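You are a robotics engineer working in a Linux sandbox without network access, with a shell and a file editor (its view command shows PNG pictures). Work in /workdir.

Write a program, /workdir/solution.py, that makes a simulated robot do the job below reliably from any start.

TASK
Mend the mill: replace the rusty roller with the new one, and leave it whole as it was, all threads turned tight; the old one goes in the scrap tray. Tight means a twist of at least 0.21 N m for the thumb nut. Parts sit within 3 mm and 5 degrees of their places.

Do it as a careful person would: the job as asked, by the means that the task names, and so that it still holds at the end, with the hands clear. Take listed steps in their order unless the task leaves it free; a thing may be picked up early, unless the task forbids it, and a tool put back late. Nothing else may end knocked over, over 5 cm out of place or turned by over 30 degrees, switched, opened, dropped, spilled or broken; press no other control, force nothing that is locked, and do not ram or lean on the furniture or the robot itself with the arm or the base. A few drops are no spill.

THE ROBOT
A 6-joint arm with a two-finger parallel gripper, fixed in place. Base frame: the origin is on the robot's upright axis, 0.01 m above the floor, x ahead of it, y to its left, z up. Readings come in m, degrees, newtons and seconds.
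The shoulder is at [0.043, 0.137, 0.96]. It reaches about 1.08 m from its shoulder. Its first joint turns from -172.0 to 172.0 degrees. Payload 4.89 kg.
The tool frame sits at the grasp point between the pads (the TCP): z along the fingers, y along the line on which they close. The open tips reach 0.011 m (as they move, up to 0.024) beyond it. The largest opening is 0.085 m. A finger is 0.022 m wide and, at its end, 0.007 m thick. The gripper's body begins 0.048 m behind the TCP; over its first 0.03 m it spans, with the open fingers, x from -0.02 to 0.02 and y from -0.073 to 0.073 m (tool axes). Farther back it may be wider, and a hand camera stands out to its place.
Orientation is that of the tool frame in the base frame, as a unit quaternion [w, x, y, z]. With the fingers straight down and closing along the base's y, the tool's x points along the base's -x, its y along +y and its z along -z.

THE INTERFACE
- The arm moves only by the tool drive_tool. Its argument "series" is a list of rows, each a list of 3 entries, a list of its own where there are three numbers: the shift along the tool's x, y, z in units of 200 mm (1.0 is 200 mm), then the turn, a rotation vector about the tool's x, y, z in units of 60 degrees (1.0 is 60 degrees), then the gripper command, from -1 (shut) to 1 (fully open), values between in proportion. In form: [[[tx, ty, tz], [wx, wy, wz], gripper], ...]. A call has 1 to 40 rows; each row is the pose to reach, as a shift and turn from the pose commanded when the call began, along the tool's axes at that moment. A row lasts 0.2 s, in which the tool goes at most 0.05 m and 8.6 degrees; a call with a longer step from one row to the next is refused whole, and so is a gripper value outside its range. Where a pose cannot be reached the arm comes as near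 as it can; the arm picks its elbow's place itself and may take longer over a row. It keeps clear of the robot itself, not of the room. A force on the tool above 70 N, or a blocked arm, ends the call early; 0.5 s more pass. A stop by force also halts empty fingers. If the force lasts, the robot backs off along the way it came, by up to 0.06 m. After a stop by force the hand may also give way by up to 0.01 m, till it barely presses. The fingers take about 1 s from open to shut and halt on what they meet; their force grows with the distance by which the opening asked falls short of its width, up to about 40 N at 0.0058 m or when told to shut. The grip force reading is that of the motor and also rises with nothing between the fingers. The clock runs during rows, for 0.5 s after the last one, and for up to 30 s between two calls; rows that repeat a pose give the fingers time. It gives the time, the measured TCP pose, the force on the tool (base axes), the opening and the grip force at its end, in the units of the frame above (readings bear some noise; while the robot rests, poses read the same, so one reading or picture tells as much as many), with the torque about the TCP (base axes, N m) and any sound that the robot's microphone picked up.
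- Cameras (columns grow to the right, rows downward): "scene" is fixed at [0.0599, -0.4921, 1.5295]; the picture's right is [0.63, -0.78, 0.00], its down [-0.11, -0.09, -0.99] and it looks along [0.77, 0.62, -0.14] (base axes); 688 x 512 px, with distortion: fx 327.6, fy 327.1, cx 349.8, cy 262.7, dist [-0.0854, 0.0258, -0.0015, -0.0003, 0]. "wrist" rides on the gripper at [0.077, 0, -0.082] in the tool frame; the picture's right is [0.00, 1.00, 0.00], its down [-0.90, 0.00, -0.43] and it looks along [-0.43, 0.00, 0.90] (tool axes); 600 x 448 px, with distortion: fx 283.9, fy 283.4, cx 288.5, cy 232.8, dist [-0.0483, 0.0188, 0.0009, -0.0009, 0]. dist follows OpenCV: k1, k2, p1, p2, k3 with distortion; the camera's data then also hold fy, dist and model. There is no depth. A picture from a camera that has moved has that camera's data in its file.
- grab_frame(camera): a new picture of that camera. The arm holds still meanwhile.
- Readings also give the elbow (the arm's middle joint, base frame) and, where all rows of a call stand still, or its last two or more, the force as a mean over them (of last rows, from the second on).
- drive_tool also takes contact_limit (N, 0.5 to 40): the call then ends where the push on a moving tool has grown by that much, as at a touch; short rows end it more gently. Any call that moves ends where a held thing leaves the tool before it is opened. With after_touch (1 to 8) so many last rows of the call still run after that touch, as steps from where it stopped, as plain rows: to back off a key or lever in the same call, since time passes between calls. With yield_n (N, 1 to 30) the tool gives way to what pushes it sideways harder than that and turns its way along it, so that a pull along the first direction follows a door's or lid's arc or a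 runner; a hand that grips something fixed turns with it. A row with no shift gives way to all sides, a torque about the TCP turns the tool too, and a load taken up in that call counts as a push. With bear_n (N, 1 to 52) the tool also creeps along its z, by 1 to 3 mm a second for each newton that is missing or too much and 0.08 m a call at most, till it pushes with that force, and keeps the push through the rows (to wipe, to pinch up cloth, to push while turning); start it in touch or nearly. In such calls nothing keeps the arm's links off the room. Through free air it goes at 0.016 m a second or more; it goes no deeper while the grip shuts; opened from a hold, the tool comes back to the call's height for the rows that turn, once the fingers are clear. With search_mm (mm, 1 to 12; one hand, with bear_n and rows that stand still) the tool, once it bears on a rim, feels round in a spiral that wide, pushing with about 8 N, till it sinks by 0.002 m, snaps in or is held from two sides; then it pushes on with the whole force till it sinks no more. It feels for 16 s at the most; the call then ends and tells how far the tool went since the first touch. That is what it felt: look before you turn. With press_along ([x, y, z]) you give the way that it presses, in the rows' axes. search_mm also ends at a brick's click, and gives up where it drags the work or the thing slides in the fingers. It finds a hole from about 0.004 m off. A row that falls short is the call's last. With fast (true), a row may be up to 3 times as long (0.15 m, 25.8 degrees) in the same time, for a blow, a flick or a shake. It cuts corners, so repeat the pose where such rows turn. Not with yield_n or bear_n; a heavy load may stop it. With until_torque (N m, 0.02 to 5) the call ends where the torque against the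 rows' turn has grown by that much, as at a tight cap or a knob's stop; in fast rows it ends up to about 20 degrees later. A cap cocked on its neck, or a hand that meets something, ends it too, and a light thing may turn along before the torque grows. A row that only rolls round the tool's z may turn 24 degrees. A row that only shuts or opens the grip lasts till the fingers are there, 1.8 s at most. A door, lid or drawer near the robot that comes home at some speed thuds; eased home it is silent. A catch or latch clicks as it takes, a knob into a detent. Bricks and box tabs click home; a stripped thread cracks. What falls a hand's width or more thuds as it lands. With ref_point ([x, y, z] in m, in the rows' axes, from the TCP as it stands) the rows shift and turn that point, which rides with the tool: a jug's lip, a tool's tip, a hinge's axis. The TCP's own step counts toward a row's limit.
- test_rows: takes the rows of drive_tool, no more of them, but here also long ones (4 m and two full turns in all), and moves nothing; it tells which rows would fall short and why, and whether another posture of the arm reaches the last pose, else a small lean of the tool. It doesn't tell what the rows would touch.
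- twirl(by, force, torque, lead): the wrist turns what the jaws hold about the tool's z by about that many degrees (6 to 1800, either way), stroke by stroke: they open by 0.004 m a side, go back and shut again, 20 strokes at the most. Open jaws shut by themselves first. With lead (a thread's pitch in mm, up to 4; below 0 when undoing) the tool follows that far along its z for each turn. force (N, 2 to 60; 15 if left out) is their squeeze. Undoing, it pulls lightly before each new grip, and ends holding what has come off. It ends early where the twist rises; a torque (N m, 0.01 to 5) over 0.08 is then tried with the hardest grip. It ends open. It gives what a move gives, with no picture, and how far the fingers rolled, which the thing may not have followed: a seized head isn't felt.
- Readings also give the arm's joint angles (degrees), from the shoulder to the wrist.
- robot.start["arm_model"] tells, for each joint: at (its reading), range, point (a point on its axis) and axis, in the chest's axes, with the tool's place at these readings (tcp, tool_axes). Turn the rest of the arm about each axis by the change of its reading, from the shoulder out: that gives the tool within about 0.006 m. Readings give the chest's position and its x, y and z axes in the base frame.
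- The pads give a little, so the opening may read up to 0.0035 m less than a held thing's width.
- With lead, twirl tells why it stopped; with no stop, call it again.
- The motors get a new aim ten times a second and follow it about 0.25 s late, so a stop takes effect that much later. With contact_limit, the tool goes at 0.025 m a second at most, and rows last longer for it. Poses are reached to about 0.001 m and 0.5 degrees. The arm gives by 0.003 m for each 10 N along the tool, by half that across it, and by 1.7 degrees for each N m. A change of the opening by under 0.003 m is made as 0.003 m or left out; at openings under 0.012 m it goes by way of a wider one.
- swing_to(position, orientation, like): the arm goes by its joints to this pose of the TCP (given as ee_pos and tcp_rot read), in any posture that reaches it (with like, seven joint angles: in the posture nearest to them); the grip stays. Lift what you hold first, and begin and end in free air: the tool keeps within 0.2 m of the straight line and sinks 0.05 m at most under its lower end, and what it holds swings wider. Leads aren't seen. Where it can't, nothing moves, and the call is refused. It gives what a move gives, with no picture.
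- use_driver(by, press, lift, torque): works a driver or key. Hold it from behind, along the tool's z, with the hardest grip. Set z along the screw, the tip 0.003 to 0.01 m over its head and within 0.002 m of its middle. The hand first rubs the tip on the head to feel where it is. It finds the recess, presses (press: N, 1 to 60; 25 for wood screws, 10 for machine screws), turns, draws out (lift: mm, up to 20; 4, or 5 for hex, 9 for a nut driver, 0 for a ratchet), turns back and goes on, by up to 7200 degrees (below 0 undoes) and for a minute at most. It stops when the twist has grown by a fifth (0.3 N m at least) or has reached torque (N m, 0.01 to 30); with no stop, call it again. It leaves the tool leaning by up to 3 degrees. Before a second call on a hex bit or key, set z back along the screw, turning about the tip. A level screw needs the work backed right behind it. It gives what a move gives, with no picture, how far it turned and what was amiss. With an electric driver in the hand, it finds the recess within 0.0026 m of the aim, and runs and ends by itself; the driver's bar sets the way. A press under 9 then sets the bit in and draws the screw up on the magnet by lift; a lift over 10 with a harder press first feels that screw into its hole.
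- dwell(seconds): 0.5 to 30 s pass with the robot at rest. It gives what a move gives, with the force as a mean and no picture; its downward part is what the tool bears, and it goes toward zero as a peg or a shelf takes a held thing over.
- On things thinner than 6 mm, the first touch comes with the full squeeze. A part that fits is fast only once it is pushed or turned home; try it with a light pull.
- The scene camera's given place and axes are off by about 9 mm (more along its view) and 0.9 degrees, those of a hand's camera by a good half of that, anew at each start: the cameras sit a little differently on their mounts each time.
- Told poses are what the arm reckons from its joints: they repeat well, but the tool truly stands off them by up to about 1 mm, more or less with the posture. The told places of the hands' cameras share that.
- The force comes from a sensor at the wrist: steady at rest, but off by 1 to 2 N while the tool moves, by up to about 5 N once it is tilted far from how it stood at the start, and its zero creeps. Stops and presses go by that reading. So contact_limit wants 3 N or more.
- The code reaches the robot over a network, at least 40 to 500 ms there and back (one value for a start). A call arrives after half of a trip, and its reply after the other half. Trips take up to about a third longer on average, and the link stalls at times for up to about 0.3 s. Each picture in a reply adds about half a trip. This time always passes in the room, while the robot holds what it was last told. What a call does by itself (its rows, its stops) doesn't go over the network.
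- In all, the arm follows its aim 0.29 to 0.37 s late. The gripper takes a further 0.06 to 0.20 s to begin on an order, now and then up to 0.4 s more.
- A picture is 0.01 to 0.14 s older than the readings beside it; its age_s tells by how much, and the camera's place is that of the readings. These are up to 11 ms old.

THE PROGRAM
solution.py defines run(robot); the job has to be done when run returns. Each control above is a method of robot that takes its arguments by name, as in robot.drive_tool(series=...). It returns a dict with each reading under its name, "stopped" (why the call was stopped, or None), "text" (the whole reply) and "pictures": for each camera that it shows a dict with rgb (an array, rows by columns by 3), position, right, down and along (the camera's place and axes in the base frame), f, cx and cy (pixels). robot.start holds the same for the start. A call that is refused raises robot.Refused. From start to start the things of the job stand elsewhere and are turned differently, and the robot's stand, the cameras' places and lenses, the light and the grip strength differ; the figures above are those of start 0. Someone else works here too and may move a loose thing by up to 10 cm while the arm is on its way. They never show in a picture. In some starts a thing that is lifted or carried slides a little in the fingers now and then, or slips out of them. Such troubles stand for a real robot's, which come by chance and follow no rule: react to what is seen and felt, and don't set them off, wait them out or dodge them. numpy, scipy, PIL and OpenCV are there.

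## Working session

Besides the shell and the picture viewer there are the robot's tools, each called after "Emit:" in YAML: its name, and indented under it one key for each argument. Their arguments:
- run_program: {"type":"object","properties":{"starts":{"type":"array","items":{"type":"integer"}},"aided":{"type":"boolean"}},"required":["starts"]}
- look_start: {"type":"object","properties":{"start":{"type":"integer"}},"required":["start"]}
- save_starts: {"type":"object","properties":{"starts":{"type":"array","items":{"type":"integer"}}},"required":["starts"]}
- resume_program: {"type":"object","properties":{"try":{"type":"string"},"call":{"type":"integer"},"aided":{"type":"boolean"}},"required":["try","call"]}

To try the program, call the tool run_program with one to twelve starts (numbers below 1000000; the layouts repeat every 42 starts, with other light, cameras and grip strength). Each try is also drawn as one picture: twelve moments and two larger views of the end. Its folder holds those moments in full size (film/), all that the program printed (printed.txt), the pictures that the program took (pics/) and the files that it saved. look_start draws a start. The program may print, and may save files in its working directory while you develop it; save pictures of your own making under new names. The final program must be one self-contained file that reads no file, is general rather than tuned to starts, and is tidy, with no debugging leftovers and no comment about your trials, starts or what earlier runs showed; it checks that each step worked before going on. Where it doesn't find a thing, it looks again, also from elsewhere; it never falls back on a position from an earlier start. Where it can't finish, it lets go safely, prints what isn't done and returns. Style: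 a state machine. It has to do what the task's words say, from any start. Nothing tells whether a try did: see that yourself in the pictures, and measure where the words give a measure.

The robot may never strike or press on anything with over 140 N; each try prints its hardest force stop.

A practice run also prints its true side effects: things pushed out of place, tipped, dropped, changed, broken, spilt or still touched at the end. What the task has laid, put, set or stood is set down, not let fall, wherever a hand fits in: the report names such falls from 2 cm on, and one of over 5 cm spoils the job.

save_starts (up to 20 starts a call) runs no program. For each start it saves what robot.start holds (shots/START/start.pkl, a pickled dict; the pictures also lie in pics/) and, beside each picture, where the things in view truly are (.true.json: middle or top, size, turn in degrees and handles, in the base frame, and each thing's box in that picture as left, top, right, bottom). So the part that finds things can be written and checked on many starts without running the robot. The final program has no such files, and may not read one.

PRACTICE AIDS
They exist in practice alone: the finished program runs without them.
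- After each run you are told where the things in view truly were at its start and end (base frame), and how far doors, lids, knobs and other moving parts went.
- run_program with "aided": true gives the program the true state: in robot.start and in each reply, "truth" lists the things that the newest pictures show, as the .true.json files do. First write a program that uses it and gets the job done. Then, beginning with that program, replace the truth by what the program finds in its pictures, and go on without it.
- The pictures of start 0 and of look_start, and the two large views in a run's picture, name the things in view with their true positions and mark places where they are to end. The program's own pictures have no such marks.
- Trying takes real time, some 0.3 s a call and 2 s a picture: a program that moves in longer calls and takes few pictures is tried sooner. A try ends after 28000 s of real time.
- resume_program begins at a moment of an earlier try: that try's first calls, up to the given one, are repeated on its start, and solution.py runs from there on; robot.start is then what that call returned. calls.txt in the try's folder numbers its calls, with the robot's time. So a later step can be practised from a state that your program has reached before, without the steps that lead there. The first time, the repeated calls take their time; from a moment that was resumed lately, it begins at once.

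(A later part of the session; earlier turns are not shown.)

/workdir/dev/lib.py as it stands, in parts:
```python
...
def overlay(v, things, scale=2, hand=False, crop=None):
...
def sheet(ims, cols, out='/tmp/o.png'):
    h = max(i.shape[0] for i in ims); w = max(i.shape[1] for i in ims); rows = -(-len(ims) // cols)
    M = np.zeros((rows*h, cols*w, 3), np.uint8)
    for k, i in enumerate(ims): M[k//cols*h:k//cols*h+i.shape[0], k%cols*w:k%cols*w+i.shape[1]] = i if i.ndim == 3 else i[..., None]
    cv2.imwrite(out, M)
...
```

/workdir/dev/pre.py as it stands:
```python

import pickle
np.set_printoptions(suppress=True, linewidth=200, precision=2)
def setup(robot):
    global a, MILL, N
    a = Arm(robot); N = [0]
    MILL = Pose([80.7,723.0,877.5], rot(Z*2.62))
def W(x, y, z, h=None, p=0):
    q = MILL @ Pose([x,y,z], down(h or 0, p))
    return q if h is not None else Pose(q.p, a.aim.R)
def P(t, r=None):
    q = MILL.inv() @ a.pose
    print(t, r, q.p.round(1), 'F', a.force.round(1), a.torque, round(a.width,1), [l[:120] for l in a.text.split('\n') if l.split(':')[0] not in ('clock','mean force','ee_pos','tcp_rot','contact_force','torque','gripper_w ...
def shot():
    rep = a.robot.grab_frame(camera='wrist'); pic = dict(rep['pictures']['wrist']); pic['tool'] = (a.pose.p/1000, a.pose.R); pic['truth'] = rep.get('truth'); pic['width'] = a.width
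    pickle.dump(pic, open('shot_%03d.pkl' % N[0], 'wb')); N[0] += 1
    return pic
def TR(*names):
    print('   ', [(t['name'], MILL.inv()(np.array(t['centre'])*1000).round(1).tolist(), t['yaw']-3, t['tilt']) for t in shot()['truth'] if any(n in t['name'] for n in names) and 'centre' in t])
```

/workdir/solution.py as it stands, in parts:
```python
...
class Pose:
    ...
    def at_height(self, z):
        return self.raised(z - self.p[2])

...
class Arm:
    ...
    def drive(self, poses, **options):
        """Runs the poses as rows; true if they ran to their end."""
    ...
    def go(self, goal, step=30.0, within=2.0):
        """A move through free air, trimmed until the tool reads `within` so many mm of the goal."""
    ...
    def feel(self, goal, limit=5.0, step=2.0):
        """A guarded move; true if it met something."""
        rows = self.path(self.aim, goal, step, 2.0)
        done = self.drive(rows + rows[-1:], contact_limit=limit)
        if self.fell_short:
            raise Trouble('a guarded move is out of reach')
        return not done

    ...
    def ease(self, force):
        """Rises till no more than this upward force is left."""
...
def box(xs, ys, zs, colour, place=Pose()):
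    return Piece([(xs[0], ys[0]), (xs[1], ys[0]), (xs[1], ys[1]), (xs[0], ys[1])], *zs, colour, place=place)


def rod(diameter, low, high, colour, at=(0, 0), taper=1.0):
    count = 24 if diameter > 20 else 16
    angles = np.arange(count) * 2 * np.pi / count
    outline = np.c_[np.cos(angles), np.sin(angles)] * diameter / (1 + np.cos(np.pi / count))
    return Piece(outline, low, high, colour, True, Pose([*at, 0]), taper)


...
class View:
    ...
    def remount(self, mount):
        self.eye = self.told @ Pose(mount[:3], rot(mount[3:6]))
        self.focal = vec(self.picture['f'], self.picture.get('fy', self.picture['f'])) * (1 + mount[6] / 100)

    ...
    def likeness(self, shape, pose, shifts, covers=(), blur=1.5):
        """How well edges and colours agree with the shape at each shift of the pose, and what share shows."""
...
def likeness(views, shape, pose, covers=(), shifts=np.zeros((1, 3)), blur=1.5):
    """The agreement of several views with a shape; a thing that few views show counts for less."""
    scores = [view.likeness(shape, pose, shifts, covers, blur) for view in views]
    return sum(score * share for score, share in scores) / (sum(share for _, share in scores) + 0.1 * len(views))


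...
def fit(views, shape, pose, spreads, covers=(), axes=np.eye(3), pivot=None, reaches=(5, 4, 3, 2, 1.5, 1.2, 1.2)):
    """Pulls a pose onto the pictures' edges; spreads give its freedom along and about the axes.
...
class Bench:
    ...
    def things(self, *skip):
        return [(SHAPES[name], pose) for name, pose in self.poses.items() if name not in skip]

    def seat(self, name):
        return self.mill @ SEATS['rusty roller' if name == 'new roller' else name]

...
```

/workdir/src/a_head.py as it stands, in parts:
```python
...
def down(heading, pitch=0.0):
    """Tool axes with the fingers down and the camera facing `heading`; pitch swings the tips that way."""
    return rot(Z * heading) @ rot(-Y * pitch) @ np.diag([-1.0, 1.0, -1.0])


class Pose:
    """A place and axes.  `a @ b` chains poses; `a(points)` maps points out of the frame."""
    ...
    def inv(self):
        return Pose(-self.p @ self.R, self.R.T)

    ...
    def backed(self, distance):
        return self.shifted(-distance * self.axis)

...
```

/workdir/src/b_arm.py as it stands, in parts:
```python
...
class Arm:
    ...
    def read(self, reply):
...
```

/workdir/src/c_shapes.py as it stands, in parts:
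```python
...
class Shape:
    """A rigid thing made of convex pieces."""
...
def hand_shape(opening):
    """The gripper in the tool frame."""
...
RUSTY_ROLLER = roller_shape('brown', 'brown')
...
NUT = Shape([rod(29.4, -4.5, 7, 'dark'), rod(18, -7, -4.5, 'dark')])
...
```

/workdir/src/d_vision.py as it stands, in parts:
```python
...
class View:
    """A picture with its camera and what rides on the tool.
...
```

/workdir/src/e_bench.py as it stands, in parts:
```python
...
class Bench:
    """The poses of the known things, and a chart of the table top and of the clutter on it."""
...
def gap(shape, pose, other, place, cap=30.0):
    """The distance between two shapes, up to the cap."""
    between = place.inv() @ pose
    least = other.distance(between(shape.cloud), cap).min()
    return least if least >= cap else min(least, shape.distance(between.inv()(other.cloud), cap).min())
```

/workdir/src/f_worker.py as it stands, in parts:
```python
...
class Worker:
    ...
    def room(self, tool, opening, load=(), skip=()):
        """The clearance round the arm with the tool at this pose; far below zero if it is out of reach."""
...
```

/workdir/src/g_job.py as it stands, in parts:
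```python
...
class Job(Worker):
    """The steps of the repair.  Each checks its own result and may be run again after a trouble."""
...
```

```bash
        self.reach_for(name, lambda: self.choose(name, journal_grips((30, -30, 40, -40)), onward))
        self.take(name)
        self.lift(19)
        away = unit((bench.seat(name).p - bench.seat('drive roller').p) + bench.mill.R @ vec(0, -10, 0))
        arm.go(arm.aim.shifted(6 * away + 2 * Z), 3)
        arm.go(arm.aim.raised(14), 5)
        arm.go(arm.aim.shifted(20 * away), 5)
        room, route = self.tipping(self.hold)
        self.hover(route[0], 32)
        room, route = self.tipping(self.hold)
        hanging = arm.weigh()
        arm.feel(self.tool_for(route[0].raised(4)), step=4)
        for pose in route[1:]:
            arm.feel(self.tool_for(pose.raised(4)), limit=10, step=5)
        arm.feel(self.tool_for(route[-1].raised(-8)), limit=6)
        self.let_go(hanging)

    def fit_new_roller(self):
        arm, bench, name = self.arm, self.bench, 'new roller'
        self.locate(name)
        if self.mill_grip() is None:
            self.stand_up(name)
            self.locate(name)
        self.reach_for(name, self.mill_grip)
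        self.take(name)
        self.lift(25)
        seat = self.roller_seat(self.hold)[1]
        away = unit((seat.p - bench.seat('drive roller').p) + bench.mill.R @ vec(0, -10, 0))
        self.hover(seat.shifted(26 * away), 33)
        arm.go(self.tool_for(seat.shifted(5 * away).raised(33)), 5)
        arm.go(self.tool_for(seat.shifted(5 * away).raised(19)), 5)
        self.let_go(self.insert(seat, 16, 1.5, 5))
        bench.poses[name] = seat
        bench.seated.add(name)

    def withdraw(self):
        self.arm.jaws(85)
        self.travel(self.within_reach(self.bench.mill @ Pose([0, -100, 220], down(90))))


def run(robot):
    job = Job(robot)
    for step, *arguments in STEPS:
        step(job, *arguments)


STEPS = [(Job.find_mill,), (Job.gauge_mill,), (Job.find_things,), (Job.ready_new_roller,), (Job.take_off, 'crank', 30),
         (Job.undo_nut, 'left nut'), (Job.undo_nut, 'right nut'), (Job.take_off, 'bridge', 50), (Job.scrap_rusty_roller,),
         (Job.fit_new_roller,), (Job.put_on, 'bridge', 44, 1.0, 0), (Job.fit_nut, 'left nut'), (Job.fit_nut, 'right nut'),
         (Job.put_on, 'crank', 22, 0.8, 3), (Job.withdraw,)]
EOF
cat > dev/trace.py <<'EOF'


# ======== development tracing (not part of the final program)
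import pickle, time, functools, traceback
np.set_printoptions(suppress=True, linewidth=200, precision=1)
T = dict(job=None, calls=0, pics=0, clock=0, depth=0); LOGF = open('log.txt', 'w')
def L(*a):
    print('%4d %4.0fs p%-3d' % (T['calls'], T['clock'], T['pics']), ' ' * T['depth'], *a, file=LOGF, flush=True)
def ms(p):
    b = T['job'] and T['job'].bench; q = b.mill.inv() @ p if b else p
    return '%s y%.1f t%.1f' % (q.p, q.yaw, min(q.tilt, 180 - q.tilt) if q.tilt > 110 else q.tilt)
def fmt(v):
    if isinstance(v, Pose): return ms(v)
    if isinstance(v, Grip): return 'grip(h%.0f l%.0f o%d)' % (bearing(-v.pose.R[:, 0]), -np.degrees(np.arcsin(v.pose.R[2, 0])), v.opening)
    if isinstance(v, (float, np.floating)): return '%.2f' % v
    if isinstance(v, tuple): return '(' + ' '.join(fmt(x) for x in v) + ')'
    if isinstance(v, list): return '[%d]' % len(v)
    if isinstance(v, (str, int, bool, np.bool_, type(None))) or (isinstance(v, np.ndarray) and v.size < 9): return str(v)
    return '.'
def trace(cls, name, head=False, extra=None):
    f = getattr(cls, name) if cls else globals()[name]
    @functools.wraps(f)
    def g(*a, **k):
        t = time.process_time(); args = ' '.join(fmt(x) for x in a[1:])
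        if head: L('>', name, args); T['depth'] += 1
        try: r = f(*a, **k)
        except Exception as e:
            L('!', name, repr(e)); raise
        finally:
            if head: T['depth'] -= 1
        t = time.process_time() - t
        if not head or r is not None: L(name, '' if head else args, '->', fmt(r), extra(a[0]) if extra else '', '(%.0fs cpu)' % t if t > 2 else '')
        return r
    setattr(cls, name, g) if cls else globals().__setitem__(name, g)
def armstate(a): return '@%s F%s w%.1f %s' % (ms(a.pose), a.force, a.width, ' '.join(l[:70] for l in a.text.split('\n') if l.startswith(('stopped', 'sound', 'out of'))))
for n in ('locate', 'reach_for', 'take', 'park', 'insert', 'set_down', 'let_go', 'stand_up', 'survey', 'recover'):
    if hasattr(Job, n): trace(Worker if hasattr(Worker, n) else Job, n, True)
for n in ('confirm', 'all_as_known', 'choose', 'check_hold'): trace(Worker, n)
for n in ('tipping', 'sits'):
    if hasattr(Job, n): trace(Job, n)
for n in ('feel', 'twirl', 'ease'): trace(Arm, n, extra=armstate)
trace(Bench, 'find'); trace(None, 'calibrate'); trace(None, 'spot_mill')
_merit = Bench.merit
def merit_(self, name, views, pose):
    r = _merit(self, name, views, pose); who = traceback.extract_stack(limit=3)
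    if not any(w.name in ('find', 'sight_hold') for w in who): L('merit', name, len(views), ms(pose), '%.2f' % r)
    return r
Bench.merit = merit_
_sight = Worker.sight_hold
def sight_(self, hold, play):
    r = _sight(self, hold, play); pt = hold.inv()(Z * 12)
    L('sight', self.held, play, 'shift', r[0](pt) - hold(pt), 'turn', rotvec(r[0].R @ hold.R.T), 'merit %.2f w%.1f' % (r[1], self.arm.width)); return r
Worker.sight_hold = sight_
_see = Worker.see
def see_(self):
    v = _see(self); T['pics'] += 1; pk = lambda p: p and (p.p, p.R); b = self.bench
    pickle.dump(dict(pic=v.picture, tool=pk(self.arm.pose), width=self.arm.width, held=self.held, hold=pk(self.hold), mount=self.mount, gains=self.gains,
                     mill=b and pk(b.mill), poses=b and {n: pk(p) for n, p in b.poses.items()}, seated=b and b.seated, top=b and np.packbits(b.top), clutter=b and np.uint8(b.clutter / 2)), open('v%03d.pkl' % T['pics'], 'wb'))
    return v
Worker.see = see_
_init = Job.__init__
def init_(self, robot): T['job'] = self; self.bench = None; _init(self, robot)
Job.__init__ = init_
class Spy:
    def __init__(s, r): s.r = r; s.start = r.start; s.Refused = r.Refused
    def __getattr__(s, n):
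        def f(**k):
            rep = getattr(s.r, n)(**k); T['calls'] += 1; T['clock'] = rep.get('clock', T['clock'])
            odd = [l[:150] for l in rep['text'].split('\n') if l.startswith(('sound', 'heard', 'out of')) or (l.startswith('stopped') and n == 'drive_tool' and 'contact_limit' not in k)]
            if odd: L('**', odd)
            return rep
        return f
_run = run
def run(robot):
    try: _run(Spy(robot))
    except Exception: L(traceback.format_exc()); print('EXC', traceback.format_exc()[-200:])
    L('end cpu %.0f' % time.process_time())
EOF
cat > mk.sh <<'EOF'
#!/bin/bash
cd /workdir; if [ "$1" = final ]; then cat src/[a-z]_*.py > solution.py; else cat src/[a-z]_*.py dev/trace.py $1 > solution.py; fi; python -m py_compile solution.py && wc -l solution.py
EOF
chmod +x mk.sh; ./mk.sh; df -h /workdir | tail -1
```

```text
1580 solution.py
/dev/vda        252G  1.9G   80G   3% /
```

Emit:
run_program:
  starts: [1]

```text
start 1: the program ran to its end; ended at 1333 s after 486 calls; force stops 0; side effects: mill nut is still touched; picture: runs/019_start1/film.png
truly, at the start (base frame, m): drive roller middle [0.08, 0.74, 0.836], turned 18.0 degrees; roller middle [0.047, 0.704, 0.825], turned 3.0 degrees; roller middle [0.183, 0.634, 0.81], turned -136.0 degrees; bridge plate middle [0.08, 0.723, 0.877], turned 3.0 degrees; bronze bush middle [0.047, 0.704, 0.882], turned 3.0 degrees; bronze bush middle [0.115, 0.708, 0.882], turned 3.0 degrees; mill crank middle [0.092, 0.701, 0.931], turned -72.0 degrees; thumb nut middle [-0.008, 0.719, 0.89], turned 3.0 degrees; thumb nut middle [0.168, 0.727, 0.89], turned 3.0 degrees; rusty roller middle [0.115, 0.708, 0.825], turned 3.0 degrees; scrap tray top [0.422, 0.75, 0.746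], turned 5.0 degrees
truly, at the end (base frame, m): drive roller middle [0.08, 0.74, 0.836], turned 18.0 degrees; roller middle [0.047, 0.704, 0.825], turned 3.0 degrees; roller middle [0.116, 0.708, 0.825], turned -27.0 degrees; bridge plate middle [0.08, 0.723, 0.877], turned 3.0 degrees; bronze bush middle [0.08, 0.74, 0.882], turned 3.0 degrees; bronze bush middle [0.047, 0.704, 0.882], turned 3.0 degrees; bronze bush middle [0.115, 0.708, 0.882], turned 3.0 degrees; mill crank middle [-0.138, 0.686, 0.772], turned -73.0 degrees; thumb nut middle [-0.008, 0.719, 0.89], turned 112.0 degrees; thumb nut middle [0.165, 0.724, 0.919], turned 147.0 degrees; rusty roller middle [0.429, 0.673, 0.784], turned -142.0 degrees; scrap tray top [0.421, 0.745, 0.746], turned 6.0 degrees; scrap tray middle [0.421, 0.745, 0.757], turned 6.0 degrees; leaflet middle [-0.159, 0.953, 0.875], turned -12.0 degrees
EXC , **k)
             ~^^^^^^^^^
  File "solution.py", line 1228, in insert
    raise Trouble('the %s does not go onto its seat' % self.held)
<run_path>.Trouble: the right nut does not go onto its seat
```

```bash
cd /workdir; grep -v -E "> (let_go|take|set_down)|ease|confirm|^  " runs/019_start1/log.txt | sed -e 's/feel \[[^>]*->/feel/' -e 's/  */ /g' | cut -c1-150 | head -150
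```

```text
 100 393s p19 feel False @[-88.2 0.4 58.4] y58.0 t0.8 F[ 0.2 -0.2 0.2] w28.8 
 100 393s p19 > park 
 103 397s p20 all_as_known . [-237.6 678. 749.1] -> True 
 105 400s p21 sight left nut 3.0 shift [-2.3 0.1 2. ] turn [-0. -1.1 0. ] merit 0.46 w28.8
 105 400s p21 check_hold -> True 
 108 406s p21 feel True @[-319.1 -28.1 -109.9] y58.0 t1.3 F[0. 0.5 0.8] w28.8 stopped in row 12: the force on the tool changed by as much as was ask 
 111 410s p21 > reach_for right nut .
 111 410s p21 choose right nut [7] -> grip(h74 l-0 o45) 
 119 428s p21 feel False @[87.8 0.5 31. ] y-105.7 t0.2 F[-0.1 -0.1 0.2] w44.7 
 123 502s p21 twirl -1800 -> 870.00 @[87.7 -0.2 35.3] y43.6 t0.5 F[-0.5 -0. -0.4] w44.7 
 124 570s p21 twirl -1800 -> 720.00 @[87.3 0.3 38.5] y43.8 t0.7 F[-0.3 -0.3 -0.5] w44.7 
 125 634s p21 twirl -1800 -> 720.00 @[87.1 -0.2 45.7] y44.1 t0.7 F[-0.2 0.9 -1.3] w30.0 stopped: it has come off its thread and is still held 
 127 636s p22 sight right nut 1.0 shift [-0.4 -0.1 2.1] turn [-0. 1.5 0. ] merit 0.46 w30.0
 128 638s p22 feel False @[87.2 -0.2 60.7] y44.1 t0.7 F[-0.2 -0.2 -0.9] w30.0 
 128 638s p22 > park 
 131 642s p23 all_as_known . [286.6 602.5 749.1] -> True 
 133 645s p24 sight right nut 3.0 shift [-0.7 -0.1 1.2] turn [ 0. 0.2 -0. ] merit 0.55 w30.0
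 133 645s p24 check_hold -> True 
 140 654s p24 feel True @[ 200.8 -129.1 -108.2] y44.2 t0.3 F[-0.2 0.3 -0.1] w30.0 stopped in row 11: the force on the tool changed by as much as was a
 143 659s p24 > reach_for bridge .
 143 659s p24 choose bridge [4] -> grip(h-0 l-0 o75) 
 153 680s p24 feel False @[-16.7 -0.1 16.1] y179.9 t0.6 F[-0.2 -0.5 -0.5] w75.6 
 160 687s p25 sight bridge 1.0 shift [-0.1 -0.4 -0.1] turn [-0.2 0.1 0.1] merit 0.97 w57.9
 161 691s p25 feel False @[-17.3 0.5 65.7] y179.9 t0.3 F[ 0.4 -0.4 -6. ] w57.9 
 161 691s p25 > park 
 165 699s p26 all_as_known . [-357.4 672.4 748.1] -> True 
 167 702s p27 sight bridge 3.0 shift [ 0.1 -0.1 -0.1] turn [ 0.2 -0.2 0.1] merit 0.93 w57.9
 167 702s p27 check_hold -> False 
 174 712s p27 feel True @[-439.4 -46.7 -113.1] y-89.6 t0.4 F[ 0.4 -1.1 -0.2] w57.9 stopped in row 11: the force on the tool changed by as much as was 
 177 717s p27 > locate tray
 185 732s p29 merit tray 2 [ 343. 11.2 -133. ] y2.5 t0.1 1.08
 185 732s p29 locate -> [ 343. 11.2 -133. ] y2.5 t0.1 
 185 732s p29 > reach_for rusty roller .
 185 732s p29 tipping [ -52.1 -721.3 -752. ] y-149.0 t30.0 -> (8.24 [9]) 
 185 732s p29 tipping [-177. -715.5 -752. ] y177.3 t30.0 -> (-4.94 [9]) 
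 185 732s p29 choose rusty roller [96] . -> grip(h75 l30 o30) 
 191 744s p29 feel False @[ 31.6 -25. 19.7] y-105.1 t29.9 F[ 2.6 -0.9 1.2] w30.3 
 194 748s p30 sight rusty roller 1.0 shift [-1. 0.2 -1.1] turn [ 0.4 -0.3 0.2] merit 1.15 w11.7
 195 750s p30 feel False @[ 31.8 -25. 38.1] y-105.1 t30.0 F[ 2.5 0. -4.6] w11.7 
 198 754s p30 tipping [ -51.9 -721.5 -752. ] y-105.9 t30.1 -> (8.03 [9]) 
 202 765s p31 sight rusty roller 3.0 shift [-1.1 0. 0.2] turn [ -0.1 -17.4 -0.5] merit 0.73 w11.7
 202 765s p31 check_hold -> True 
 207 771s p31 tipping [ -89.6 -719.9 -738.3] y-107.9 t12.7 -> (-31.17 [9]) 
 209 775s p31 feel False @[345.3 -39.2 16.1] y91.8 t0.0 F[-0.4 -0.1 -5.7] w11.7 
 210 777s p31 feel False @[345.6 -42. 11.6] y91.8 t8.9 F[ 1.2 -0.5 -6.1] w11.7 
 211 779s p31 feel True @[345.3 -43.2 9.5] y91.7 t15.5 F[ 1.3 1. -4.8] w11.7 stopped in row 5: the force on the tool changed by as much as was aske 
 212 780s p31 feel True @[346.6 -43.7 9. ] y91.5 t18.8 F[ 1.4 -0.5 -3.9] w11.7 stopped in row 4: the force on the tool changed by as much as was aske 
 213 782s p31 feel True @[345.1 -44.6 8.6] y91.8 t21.6 F[ 1.7 1.2 -3.3] w11.7 stopped in row 4: the force on the tool changed by as much as was aske 
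 214 783s p31 feel True @[345.5 -45.9 8.1] y91.8 t24.9 F[ 2. 0.6 -3.8] w11.7 stopped in row 4: the force on the tool changed by as much as was aske 
 215 784s p31 feel True @[345.6 -47.5 7.3] y91.9 t26.0 F[ 2.3 1.2 -1.9] w11.7 stopped in row 3: the force on the tool changed by as much as was aske 
 216 785s p31 feel True @[345.4 -47.6 6.8] y92.0 t29.3 F[ 2.8 0.5 -3.4] w11.7 stopped in row 3: the force on the tool changed by as much as was aske 
 217 787s p31 feel True @[345.3 -48.6 6.5] y91.6 t31.3 F[ 2.8 1.3 -0.6] w11.7 stopped in row 3: the force on the tool changed by as much as was aske 
 218 788s p31 feel True @[345.6 -48.5 6.3] y91.4 t32.1 F[ 2.7 -0.9 -3.5] w11.7 stopped in row 4: the force on the tool changed by as much as was aske 
 221 793s p31 > locate new roller
 228 805s p33 merit new roller 2 [ 97.8 -94. -133.6] y11.1 t0.1 1.12
 228 805s p33 locate -> [ 97.8 -94. -133.6] y11.1 t0.1 
 228 805s p33 choose new roller [192] . -> grip(h-0 l-0 o30) 
 228 805s p33 > reach_for new roller .
 228 805s p33 choose new roller [192] . -> grip(h-0 l-0 o30) 
 231 809s p34 merit new roller 1 [ 97.9 -94.2 -133.8] y11.9 t0.1 1.08
 236 817s p34 feel False @[ 97.9 -93.5 4.2] y-168.9 t0.4 F[-0.3 0.4 -0.6] w30.3 
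 240 821s p35 sight new roller 1.0 shift [ 0.1 -0.5 -0.2] turn [ 0. -0.4 -0. ] merit 0.82 w12.0
 241 824s p35 feel False @[ 97.5 -93.8 28.8] y-168.9 t0.4 F[ 0.4 0.2 -6. ] w12.0 
 245 833s p36 sight new roller 3.0 shift [0. 0.5 0.1] turn [-0.1 0.1 -0.2] merit 1.12 w12.0
 245 833s p36 check_hold -> False 
 252 842s p36 > insert [ 34. -17. -120.3] y120.0 t0.0 16 1.50 5
 259 852s p36 feel True @[ 34. -16.9 19.3] y-59.9 t0.6 F[ 0. -0.3 -5. ] w12.0 stopped in row 18: the force on the tool changed by as much as was ask 
 259 852s p36 insert -> -5.54 
 262 857s p36 > locate bridge
 269 869s p38 merit bridge 2 [-439.3 -29.9 -129.2] y90.3 t0.1 1.13
 269 869s p38 locate -> [-439.3 -29.9 -129.2] y90.3 t0.1 
 269 869s p38 > reach_for bridge .
 269 869s p38 choose bridge [4] -> grip(h-0 l-0 o75) 
 272 874s p39 merit bridge 1 [-439.2 -29.5 -128.9] y90.3 t0.2 1.08
 278 883s p39 feel False @[-439.8 -46.8 -113.3] y-89.9 t0.3 F[ 0.9 -0.6 0.6] w75.3 
 281 886s p40 sight bridge 1.0 shift [-0.4 -0.1 -0.5] turn [-0. -0.2 0.1] merit 0.92 w57.9
 282 888s p40 feel False @[-439.9 -46.7 -93.4] y-89.9 t0.4 F[ 0.2 -0.3 -5.6] w57.9 
 286 897s p41 sight bridge 3.0 shift [-0.1 -0.2 0.2] turn [-0.1 0. -0.1] merit 1.03 w57.9
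 286 897s p41 check_hold -> False 
 291 903s p41 > insert [0. 0. 0.] y0.0 t0.0 44 1.00 0
 294 914s p41 feel True @[-17.2 0. 16.1] y-179.9 t0.4 F[-0.9 1.3 -4.1] w57.9 stopped in row 40: the force on the tool changed by as much as was ask 
 294 914s p41 insert -> -4.67 
 297 919s p41 > locate left nut
 303 927s p43 merit left nut 2 [-318.6 -28.2 -129.4] y153.5 t0.2 0.93
 303 927s p43 locate -> [-318.6 -28.2 -129.4] y153.5 t0.2 
 303 927s p43 > reach_for left nut .
 303 927s p43 choose left nut [7] -> grip(h-47 l-0 o45) 
 307 935s p44 merit left nut 1 [-318.6 -28.2 -129.4] y153.5 t0.2 0.00
 307 935s p44 > locate left nut
 313 944s p46 merit left nut 2 [-318.5 -26.6 -129.4] y153.5 t0.2 0.00
 313 944s p46 find left nut [2] [1] -> ([-312.7 60.7 -128.7] y-4.6 t0.0 0.93) 
 319 959s p48 merit left nut 2 [-312.5 61.1 -128.7] y-5.2 t0.0 0.95
 319 959s p48 locate -> [-312.5 61.1 -128.7] y-5.2 t0.0 
 319 959s p48 choose left nut [7] -> grip(h109 l-0 o45) 
 322 966s p49 merit left nut 1 [-312.7 61.4 -128.6] y-5.4 t0.0 0.76
 329 975s p49 feel False @[-312.5 61.2 -110.6] y-75.8 t0.2 F[-0.2 -0.1 0.4] w44.7 
 332 978s p50 sight left nut 1.0 shift [-0.1 -0.5 -0.3] turn [-0. -0.5 0. ] merit 0.40 w30.0
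 333 981s p50 feel False @[-312.4 60.7 -90.2] y-75.8 t0.2 F[-1.1 -0.5 -0.9] w30.0 
 336 986s p51 sight left nut 3.0 shift [-2.2 0.4 1.4] turn [-0. 1.7 0. ] merit 0.64 w30.0
 336 986s p51 check_hold -> True 
 338 989s p51 > insert [-88. 0. 20.5] y-30.0 t0.0 3 1.20
 345 996s p51 feel True @[-88.1 -2.4 46.1] y-100.8 t1.5 F[0.2 1.5 1.1] w30.0 stopped in row 4: the force on the tool changed by as much as was aske 
 347 997s p52 sight left nut 3.0 shift [-0.1 0.1 0. ] turn [-0. -0.1 0. ] merit 0.58 w30.0
 347 997s p52 check_hold -> False 
 353 1005s p52 feel True @[-87.8 -1.3 44.6] y-100.8 t1.5 F[-0.6 0. -1. ] w30.0 stopped in row 8: the force on the tool changed by as much as was aske 
 360 1012s p52 feel True @[-88.3 -2.3 46. ] y-100.2 t1.7 F[-0.1 2.9 0.4] w30.0 stopped in row 6: the force on the tool changed by as much as was aske 
 367 1020s p52 feel True @[-88.8 -1.6 45.3] y-100.5 t1.5 F[ 0.6 0.4 -0.3] w30.0 stopped in row 7: the force on the tool changed by as much as was aske
 369 1021s p53 sight left nut 3.0 shift [-0.2 -0.4 0.6] turn [ 0. -0.2 0. ] merit 0.61 w30.0
 369 1021s p53 check_hold -> False 
 375 1028s p53 feel True @[-86.5 -2.7 46.4] y-100.5 t1.3 F[-0.4 -0.7 0. ] w30.0 stopped in row 5: the force on the tool changed by as much as was aske
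 382 1036s p53 feel True @[-88. -0.6 44.9] y-100.6 t1.3 F[-1.1 -0.2 -0.8] w30.0 stopped in row 7: the force on the tool changed by as much as was aske
 389 1043s p53 feel True @[-88.2 -5.1 46.4] y-100.5 t1.9 F[-0.4 -0.1 0.6] w30.0 stopped in row 4: the force on the tool changed by as much as was aske
 391 1044s p54 sight left nut 3.0 shift [-0.1 -0.1 0.3] turn [ 0. -0.1 0. ] merit 0.63 w30.0
 391 1044s p54 check_hold -> False 
 393 1048s p54 feel True @[-88.5 -0.2 38.2] y-100.5 t1.3 F[ 0.2 -0.7 0.1] w30.0 stopped in row 12: the force on the tool changed by as much as was ask
 393 1048s p54 insert -> -0.50 
 395 1119s p54 twirl 1800 -> 1050.00 @[-88.5 0.2 34.5] y109.6 t1.0 F[-0.5 -1. -0.9] w44.4 
 396 1186s p54 twirl 1800 -> 900.00 @[-88.1 -0.6 30.9] y110.1 t0.5 F[-0.9 -0.7 -0.1] w44.1 
 397 1224s p54 twirl 1800 -> 225.00 @[-88.5 0.2 30.4] y-69.7 t0.8 F[-0.3 -0.5 0.1] w43.5 stopped: the twist at the wrist rose to the torque asked for 
 399 1227s p54 > locate right nut
 406 1238s p56 merit right nut 2 [ 201.5 -128.7 -127.2] y156.6 t0.2 0.91
 406 1238s p56 locate -> [ 201.5 -128.7 -127.2] y156.6 t0.2 
 406 1238s p56 > reach_for right nut .
 406 1238s p56 choose right nut [7] -> grip(h-95 l-0 o45) 
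 409 1243s p57 merit right nut 1 [ 201.2 -129.1 -127.3] y161.3 t0.2 0.88
 415 1252s p57 feel False @[ 201.3 -128.7 -108.9] y-118.3 t0.4 F[-0.7 -0.5 -0.9] w45.3 
 418 1255s p58 sight right nut 1.0 shift [0.3 0. 0.7] turn [-0. -0.3 -0.1] merit 0.46 w29.1
 419 1257s p58 feel False @[ 201.3 -128.6 -88.7] y-118.3 t0.2 F[ 0.1 -0.6 -0.5] w29.1 
 422 1262s p59 sight right nut 3.0 shift [-2.6 -0.2 2.8] turn [ 0. 0.8 -0. ] merit 0.49 w29.1
 422 1262s p59 check_hold -> True 
 426 1267s p59 > insert [88. 0. 20.5] y150.0 t0.0 3 1.20
 433 1274s p59 feel True @[86.3 -2.4 48.4] y-125.0 t0.8 F[-0.3 -0.2 1.1] w29.1 stopped in row 4: the force on the tool changed by as much as was aske 
 435 1276s p60 sight right nut 3.0 shift [-1.1 -0.3 0.6] turn [ 0. -0.6 -0. ] merit 0.47 w29.1
 435 1276s p60 check_hold -> True 
 438 1280s p60 feel True @[86.6 -1.1 47.9] y-125.0 t0.2 F[0. 0.1 0. ] w29.1 stopped in row 7: the force on the tool changed by as much as was aske 
 445 1288s p60 feel True @[84.8 -3.8 48.3] y-125.0 t0.3 F[ 0.8 -0.6 0.2] w29.1 stopped in row 6: the force on the tool changed by as much as was aske 
 449 1292s p60 feel True @[84.5 -2. 48.5] y-124.8 t0.1 F[ 0.3 0.2 -0.1] w29.1 stopped in row 6: the force on the tool changed by as much as was aske 
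 451 1293s p61 sight right nut 3.0 shift [ 0.5 0.2 -0.3] turn [ 0. 0.3 -0.1] merit 0.52 w29.1
 451 1293s p61 check_hold -> False 
 453 1296s p61 feel True @[86.4 -3.7 48.1] y-124.8 t0.1 F[-0.1 -0.8 0.1] w29.1 stopped in row 6: the force on the tool changed by as much as was aske 
 456 1300s p61 feel True @[87.1 -0.2 46. ] y-124.8 t0.2 F[ 0.3 0.3 -0.2] w29.1 stopped in row 8: the force on the tool changed by as much as was aske 
 463 1308s p61 feel True @[83.8 -4.6 48.3] y-125.0 t0.4 F[-0.1 -0.5 0.1] w29.1 stopped in row 4: the force on the tool changed by as much as was aske 
 465 1309s p62 sight right nut 3.0 shift [0. 0.3 0.4] turn [-0. -0. -0.] merit 0.49 w29.1
 465 1309s p62 check_hold -> False 
 467 1312s p62 feel True @[85.7 -1.2 48.3] y-125.0 t0.4 F[ 0.2 -0.3 -0.4] w29.1 stopped in row 6: the force on the tool changed by as much as was aske
 473 1319s p62 feel True @[86.5 -4.4 48.2] y-124.8 t0.1 F[-0.1 0.1 0.9] w29.1 stopped in row 6: the force on the tool changed by as much as was aske 
 480 1326s p62 feel True @[87.3 -2.4 48.2] y-125.3 t0.6 F[ 0.3 -0.9 -0.2] w29.1 stopped in row 6: the force on the tool changed by as much as was aske
 482 1327s p63 sight right nut 3.0 shift [ 0.1 0.2 -0.1] turn [ 0. 0.2 -0. ] merit 0.48 w29.1
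 482 1327s p63 check_hold -> False 
 484 1330s p63 feel True @[83.8 -3. 48.4] y-124.8 t0.1 F[ 0.6 -0.2 1.2] w29.1 stopped in row 6: the force on the tool changed by as much as was aske 
```

View /workdir/runs/019_start1/film.png

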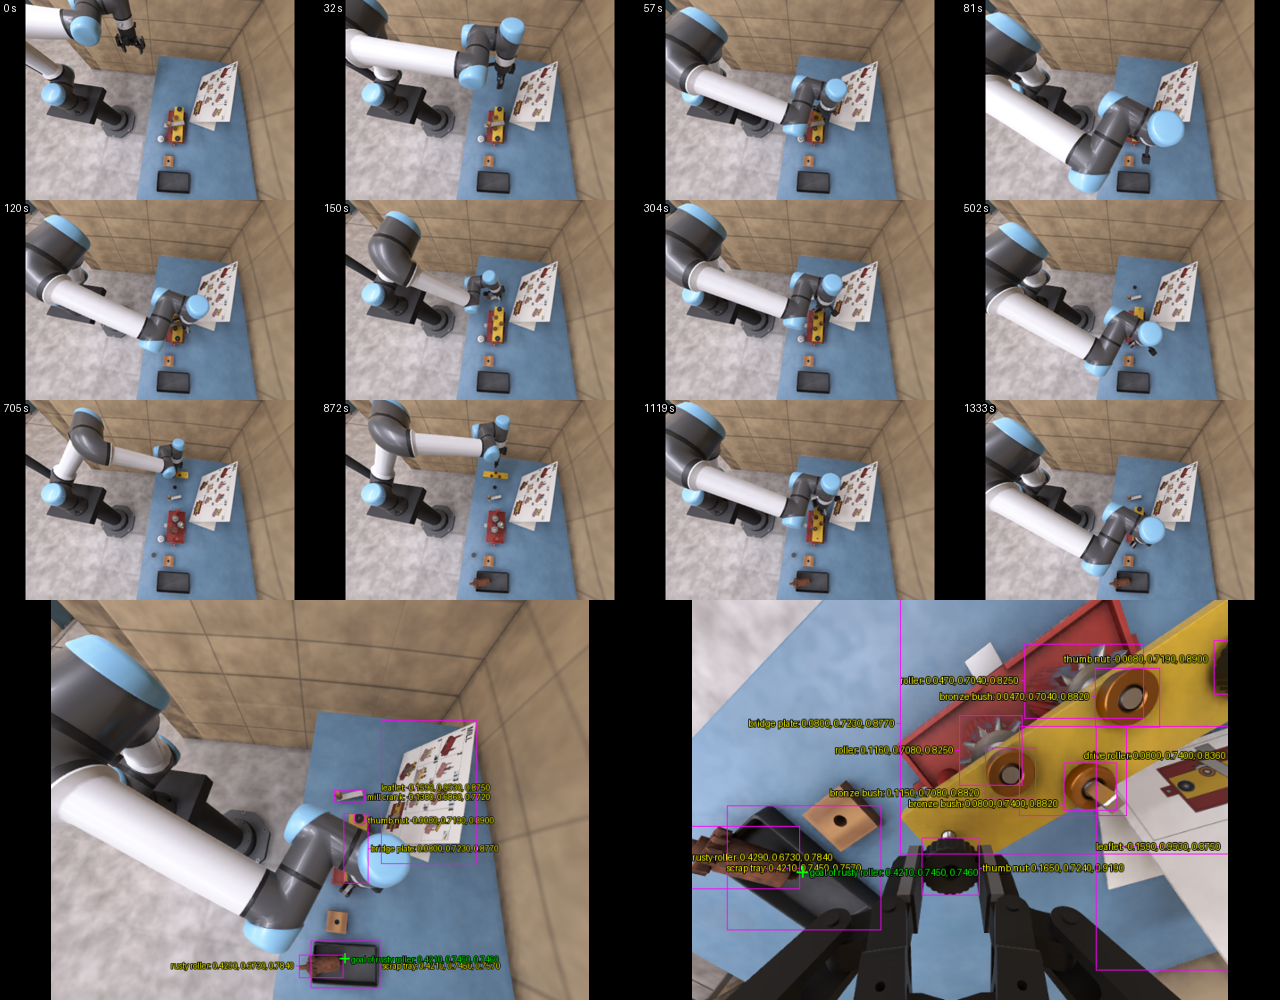

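```bash
cd /workdir && cat >> dev/lib.py <<'EOF'
def load(run, k):
    d = pickle.load(open(glob.glob('/workdir/runs/%s/v%03d.pkl' % (run, k))[0], 'rb')); tool = Pose(*d['tool'])
    v = View(d['pic'], [(hand_shape(d['width']), tool)], d['mount'], d['gains']); v.tool = tool; v.d = d
    v.held = d['held']; v.hold = d['hold'] and Pose(*d['hold'])
    if d['mill']:
        b = v.bench = Bench(Pose(*d['mill'])); b.poses = {n: Pose(*p) for n, p in d['poses'].items()}; b.seated = d['seated']
        b.top = np.unpackbits(d['top'])[:b.top.size].reshape(b.top.shape) > 0; b.clutter = np.float32(d['clutter']) * 2
    return v
class FakeRobot:
    def __init__(s, start): s.start = pickle.load(open('/workdir/shots/%d/start.pkl' % start, 'rb'))
def job_at(run, k):
    v = load(run, k); j = Job(FakeRobot(1)); j.bench = v.bench; j.arm.pose = j.arm.aim = v.tool; j.arm.width = v.d['width']; j.held, j.hold, j.mount, j.gains = v.held, v.hold, v.d['mount'], v.d['gains']; return j, v
EOF
cat > /tmp/t.py <<'EOF'
exec(open('/workdir/dev/lib.py').read())
ims=[]
for k in (19,21,50,51,58,59):
    v = load('019_start1', k); p = v.tool @ Pose(Z*18, down(0)).inv()
    ims.append(overlay(v, [(NUT, p)] if k not in (21,) else [], 4, crop=(p.p, 55)))
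sheet(ims,3)
j, v = job_at('019_start1', 29); n='rusty roller'
res=[]
for lean in (45,-45,55,-55,65,-65):
  for h in (55,62):
    best = max((j.room(j.bench.poses[n] @ Pose(Z*h, down(hd, lean)).backed(10), 50, skip=(n,)), hd) for hd in range(0,360,5))
    own = gap(hand_shape(41), Pose(Z*h, down(0, lean)).backed(10), Shape(RUSTY_ROLLER.pieces[2:]), Pose())
    print(lean, h, np.round(best,1), round(own,1), end=' | ')
EOF
python /tmp/t.py; head -32 runs/019_start1/log.txt | grep -E "calib|spot|find|feel|ease|sight" | cut -c1-130
```

```text
45 55 [-1. 95.] -1.7 | 45 62 [-2. 95.] -1.6 | -45 55 [  1.6 280. ] -1.7 | -45 62 [  2.1 280. ] -1.6 | 55 55 [-5.8 80. ] 2.0 | 55 62 [-3.6 85. ] -0.0 | -55 55 [ -6.3 265. ] 2.0 | -55 62 [ -3.6 265. ] -0.0 | 65 55 [-5.7 80. ] 5.4 | 65 62 [-5.7 80. ] 3.8 | -65 55 [ -7.7 265. ] 5.4 | -65 62 [ -7.8 265. ] 3.8 |    4    8s p1    spot_mill  -> (0.35 [-34.  864.2 776.3] y149.6 t0.0)  
   6   12s p2    spot_mill  -> (1.05 [ 59.3 717.1 894.3] y3.9 t0.0)  
  10   20s p4     spot_mill  -> (1.12 [ 80.5 724.3 881.5] y3.5 t0.0)  (2s cpu)
  10   20s p4     calibrate [ 80.5 724.3 881.5] y3.5 t0.0 [0. 0. 0. 0. 0. 0. 0.] 30 -> ([ 81.5 723.  870. ] y2.9 t0.0 [-2.4 -3.4 -
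  24   46s p11    calibrate [ 80.5 724.3 881.5] y3.5 t0.0 [0. 0. 0. 0. 0. 0. 0.] 30 -> ([ 80.7 723.  877.3] y2.7 t0.0 [-0.2 -2.8 -
  35   67s p12   feel [-58.   12.   21.9] y-180.0 t0.0 -> True @[-57.4  11.8  30. ] y-179.9 t0.1 F[-0.3  0.1  1.7] w0.0 stopped in
  36   68s p12   ease 2.35 -> None @[-57.4  11.8  30. ] y-179.9 t0.1 F[-0.1  0.3  1.2] w0.0  
  42   83s p13   calibrate [0.  0.  0.1] y0.0 t0.0 [-0.2 -2.8 -7.   0.5  0.1  0.6  0.1] 0.01 -> ([-0.  -0.   0.1] y-0.0 t0.0 [ 0.1
  42   83s p13   find tray [11] -> ([ 341.9   10.3 -134.5] y2.4 t0.2 1.08)  (10s cpu)
  42   83s p13   find stand [11] -> ([ 225.2  -30.1 -135.5] y-0.1 t0.0 1.18)  
  42   83s p13   find new roller [11] -> ([  97.8  -94.1 -134.4] y11.3 t0.1 1.17)  
  55  120s p15    feel [ 0. 17. 44.] y-75.0 t0.0 -> False @[-0.1 16.9 44.5] y-75.0 t0.1 F[ 0.  -0.1  1.4] w45.3  
  62  127s p16    sight crank 1.0 shift [ 0.6 -0.3 -0.3] turn [-0.1  0.1  0.2] merit 0.46 w24.0
  63  130s p16   feel [ 0. 17. 74.] y-75.0 t0.0 25.00 -> False @[-0.2 16.9 74.3] y-75.4 t0.4 F[ 0.2 -0.5 -1. ] w24.0  
  69  139s p18    sight crank 3.0 shift [5.5 0.4 8.3] turn [-0.2  4.  -0. ] merit 0.83 w24.0
  76  148s p18     feel [-230.7   10.8 -103.3] y-75.5 t19.9 -> True @[-230.4   10.7  -94.5] y-75.8 t20.1 F[ 1.6 -0.1  0.4] w24.0 s
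  77  150s p18      ease 0.97 -> None @[-230.4   10.7  -94.5] y-75.8 t20.1 F[ 1.4 -0.1  0.6] w24.0  
```

View /tmp/o.png

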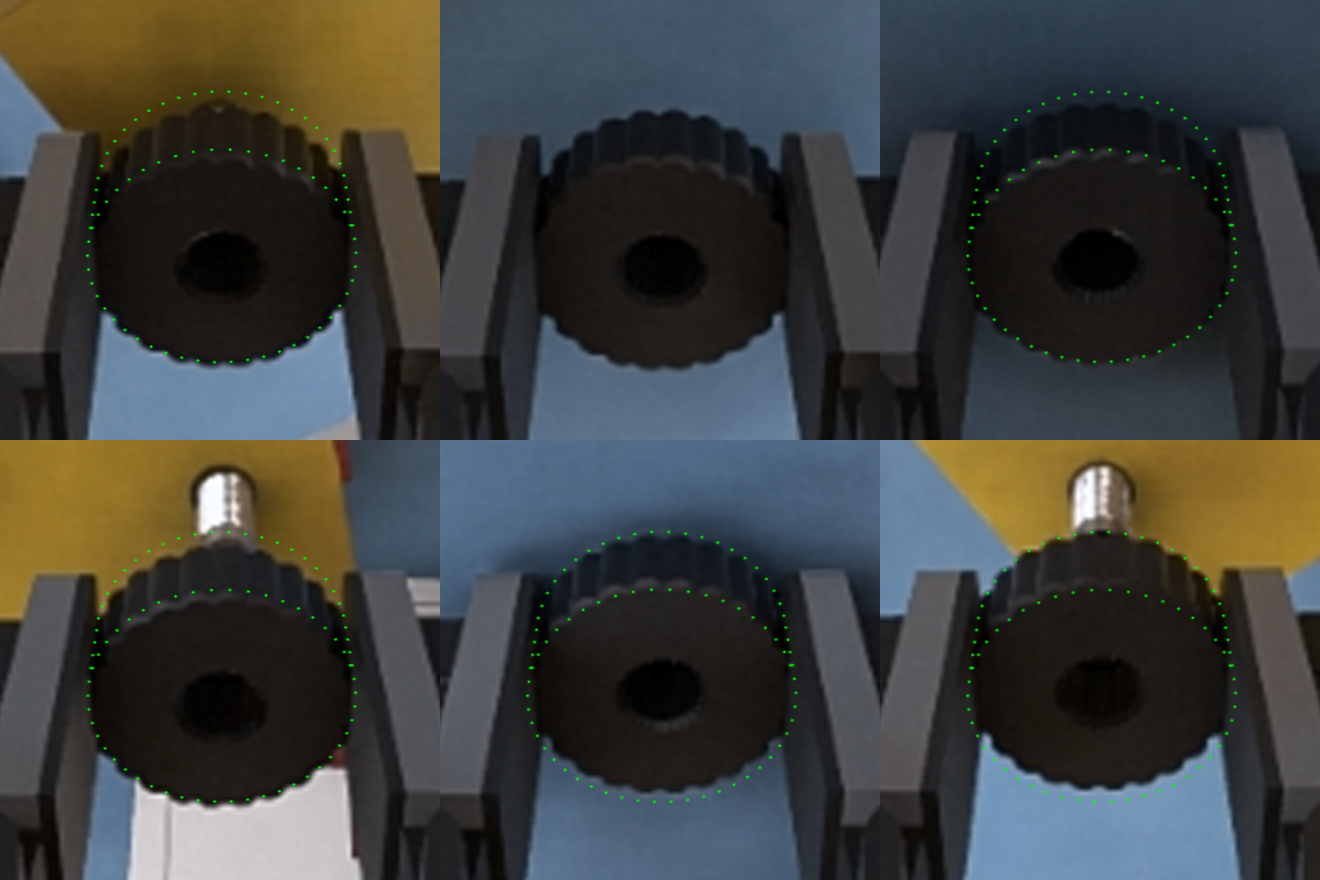

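```bash
cd /workdir && cat > /tmp/t.py <<'EOF'
exec(open('/workdir/dev/lib.py').read())
def crank(p):
    hx, d, top, sh, td, d0, back, end, armtop, w = p
    return Shape([box((-back, 12.5), (-w, w), (0, 23), 'steel'), box((-back, end), (-w, w), (23, armtop), 'steel'),
               rod(d0, armtop, 42, 'brown', (hx, 0), d/d0), rod(d, 42, sh, 'brown', (hx, 0)), rod(d, sh, top, 'brown', (hx, 0), td/d)])
vs = [load('019_start1', k) for k in (5,6,7,8,9,11,12,13,16)]; b = vs[-1].bench
for v in vs: v.remount(vs[-1].d['mount'])
p = np.array([78,26,78,70,19.5,22,12.5,90,29,12.]); pose = b.seat('crank'); cov = b.things('crank')
def score(p):
    s = crank(p); return np.mean([v.likeness(s, pose, np.zeros((1,3)), cov, 1.2)[0][0]*(3 if v is vs[-1] else 1) for v in vs])
for step in (1.5,1,0.5,0.3):
    pose, ok = fit(vs, crank(p), pose, [2,2,2,3,3,3], cov); cur = score(p)
    for i in range(len(p)):
        for sg in (1,-1):
            for _ in range(3):
                q = p.copy(); q[i] += sg*step; s = score(q)
                if s <= cur: break
                p, cur = q, s
    q = b.mill.inv() @ pose; print(p, round(cur,3), q.p, q.yaw, q.tilt)
ims=[overlay(vs[-1], [(crank(p), pose)], 1.5)[:600,250:650]] + [overlay(vs[k], [(crank(p), pose)], 2.5, crop=(pose([50,0,40]), 120)) for k in (3,7)]
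sheet(ims,3)
for lean in (45,50,55,65):
  print(lean, [(h, bk, round(gap(hand_shape(41), Pose(Z*h, down(0, lean)).backed(bk), Shape(RUSTY_ROLLER.pieces[2:]), Pose()),1).item()) for h in (53,57) for bk in (10,13)])
EOF
python /tmp/t.py; cat > dev/x.py <<'EOF'

def run(robot):
    setup(robot); a.opening = 0
    P('s')
    for dx, dy in ((0,0), (1.5, 3.2), (-1.2,0.3)):
        if dx: a.go(W(88+dx, dy, 52), 4, within=0.4); a.feel(W(88+dx, dy, 40), 3.5, 1.2)
        P('search', a.drive([a.aim]*10, bear_n=6, search_mm=5)); a.ease(0); P('eased')
        a.go(a.pose.at_height(877.5+52), 3)
EOF
cat src/[a-d]_*.py dev/pre.py dev/x.py > solution.py; sed -n '431,434p' runs/019_start1/calls.txt
```

```text
[78.  24.5 78.  70.  19.5 20.5 12.5 88.5 29.  12. ] 0.832 [-0.19 17.19 16.77] -75.31863119909077 2.6151252023814267
[78.  24.5 78.  70.  19.5 20.5 12.5 88.5 29.  12. ] 0.828 [-0.21 17.09 16.86] -75.24249733692072 2.720880738304549
[78.  24.5 78.  70.  20.  20.5 12.  89.  29.  11.5] 0.839 [-0.21 17.1  16.86] -75.24585992792035 2.724182421249208
[78.  24.8 78.  70.  20.  20.8 11.7 89.6 29.  11.8] 0.862 [ 0.11 17.61 16.84] -74.95485167725221 2.969445360858392
45 [(53, 10, -1.8), (53, 13, -1.1), (57, 10, -1.2), (57, 13, -0.4)]
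50 [(53, 10, 0.8), (53, 13, 0.8), (57, 10, -0.8), (57, 13, -0.0)]
55 [(53, 10, 3.0), (53, 13, 3.3), (57, 10, 0.4), (57, 13, 1.4)]
65 [(53, 10, 5.4), (53, 13, 6.5), (57, 10, 3.8), (57, 13, 5.2)]
431 1272.1 s drive_tool
432 1273.1 s drive_tool
433 1274.4 s drive_tool
434 1275.6 s drive_tool
```

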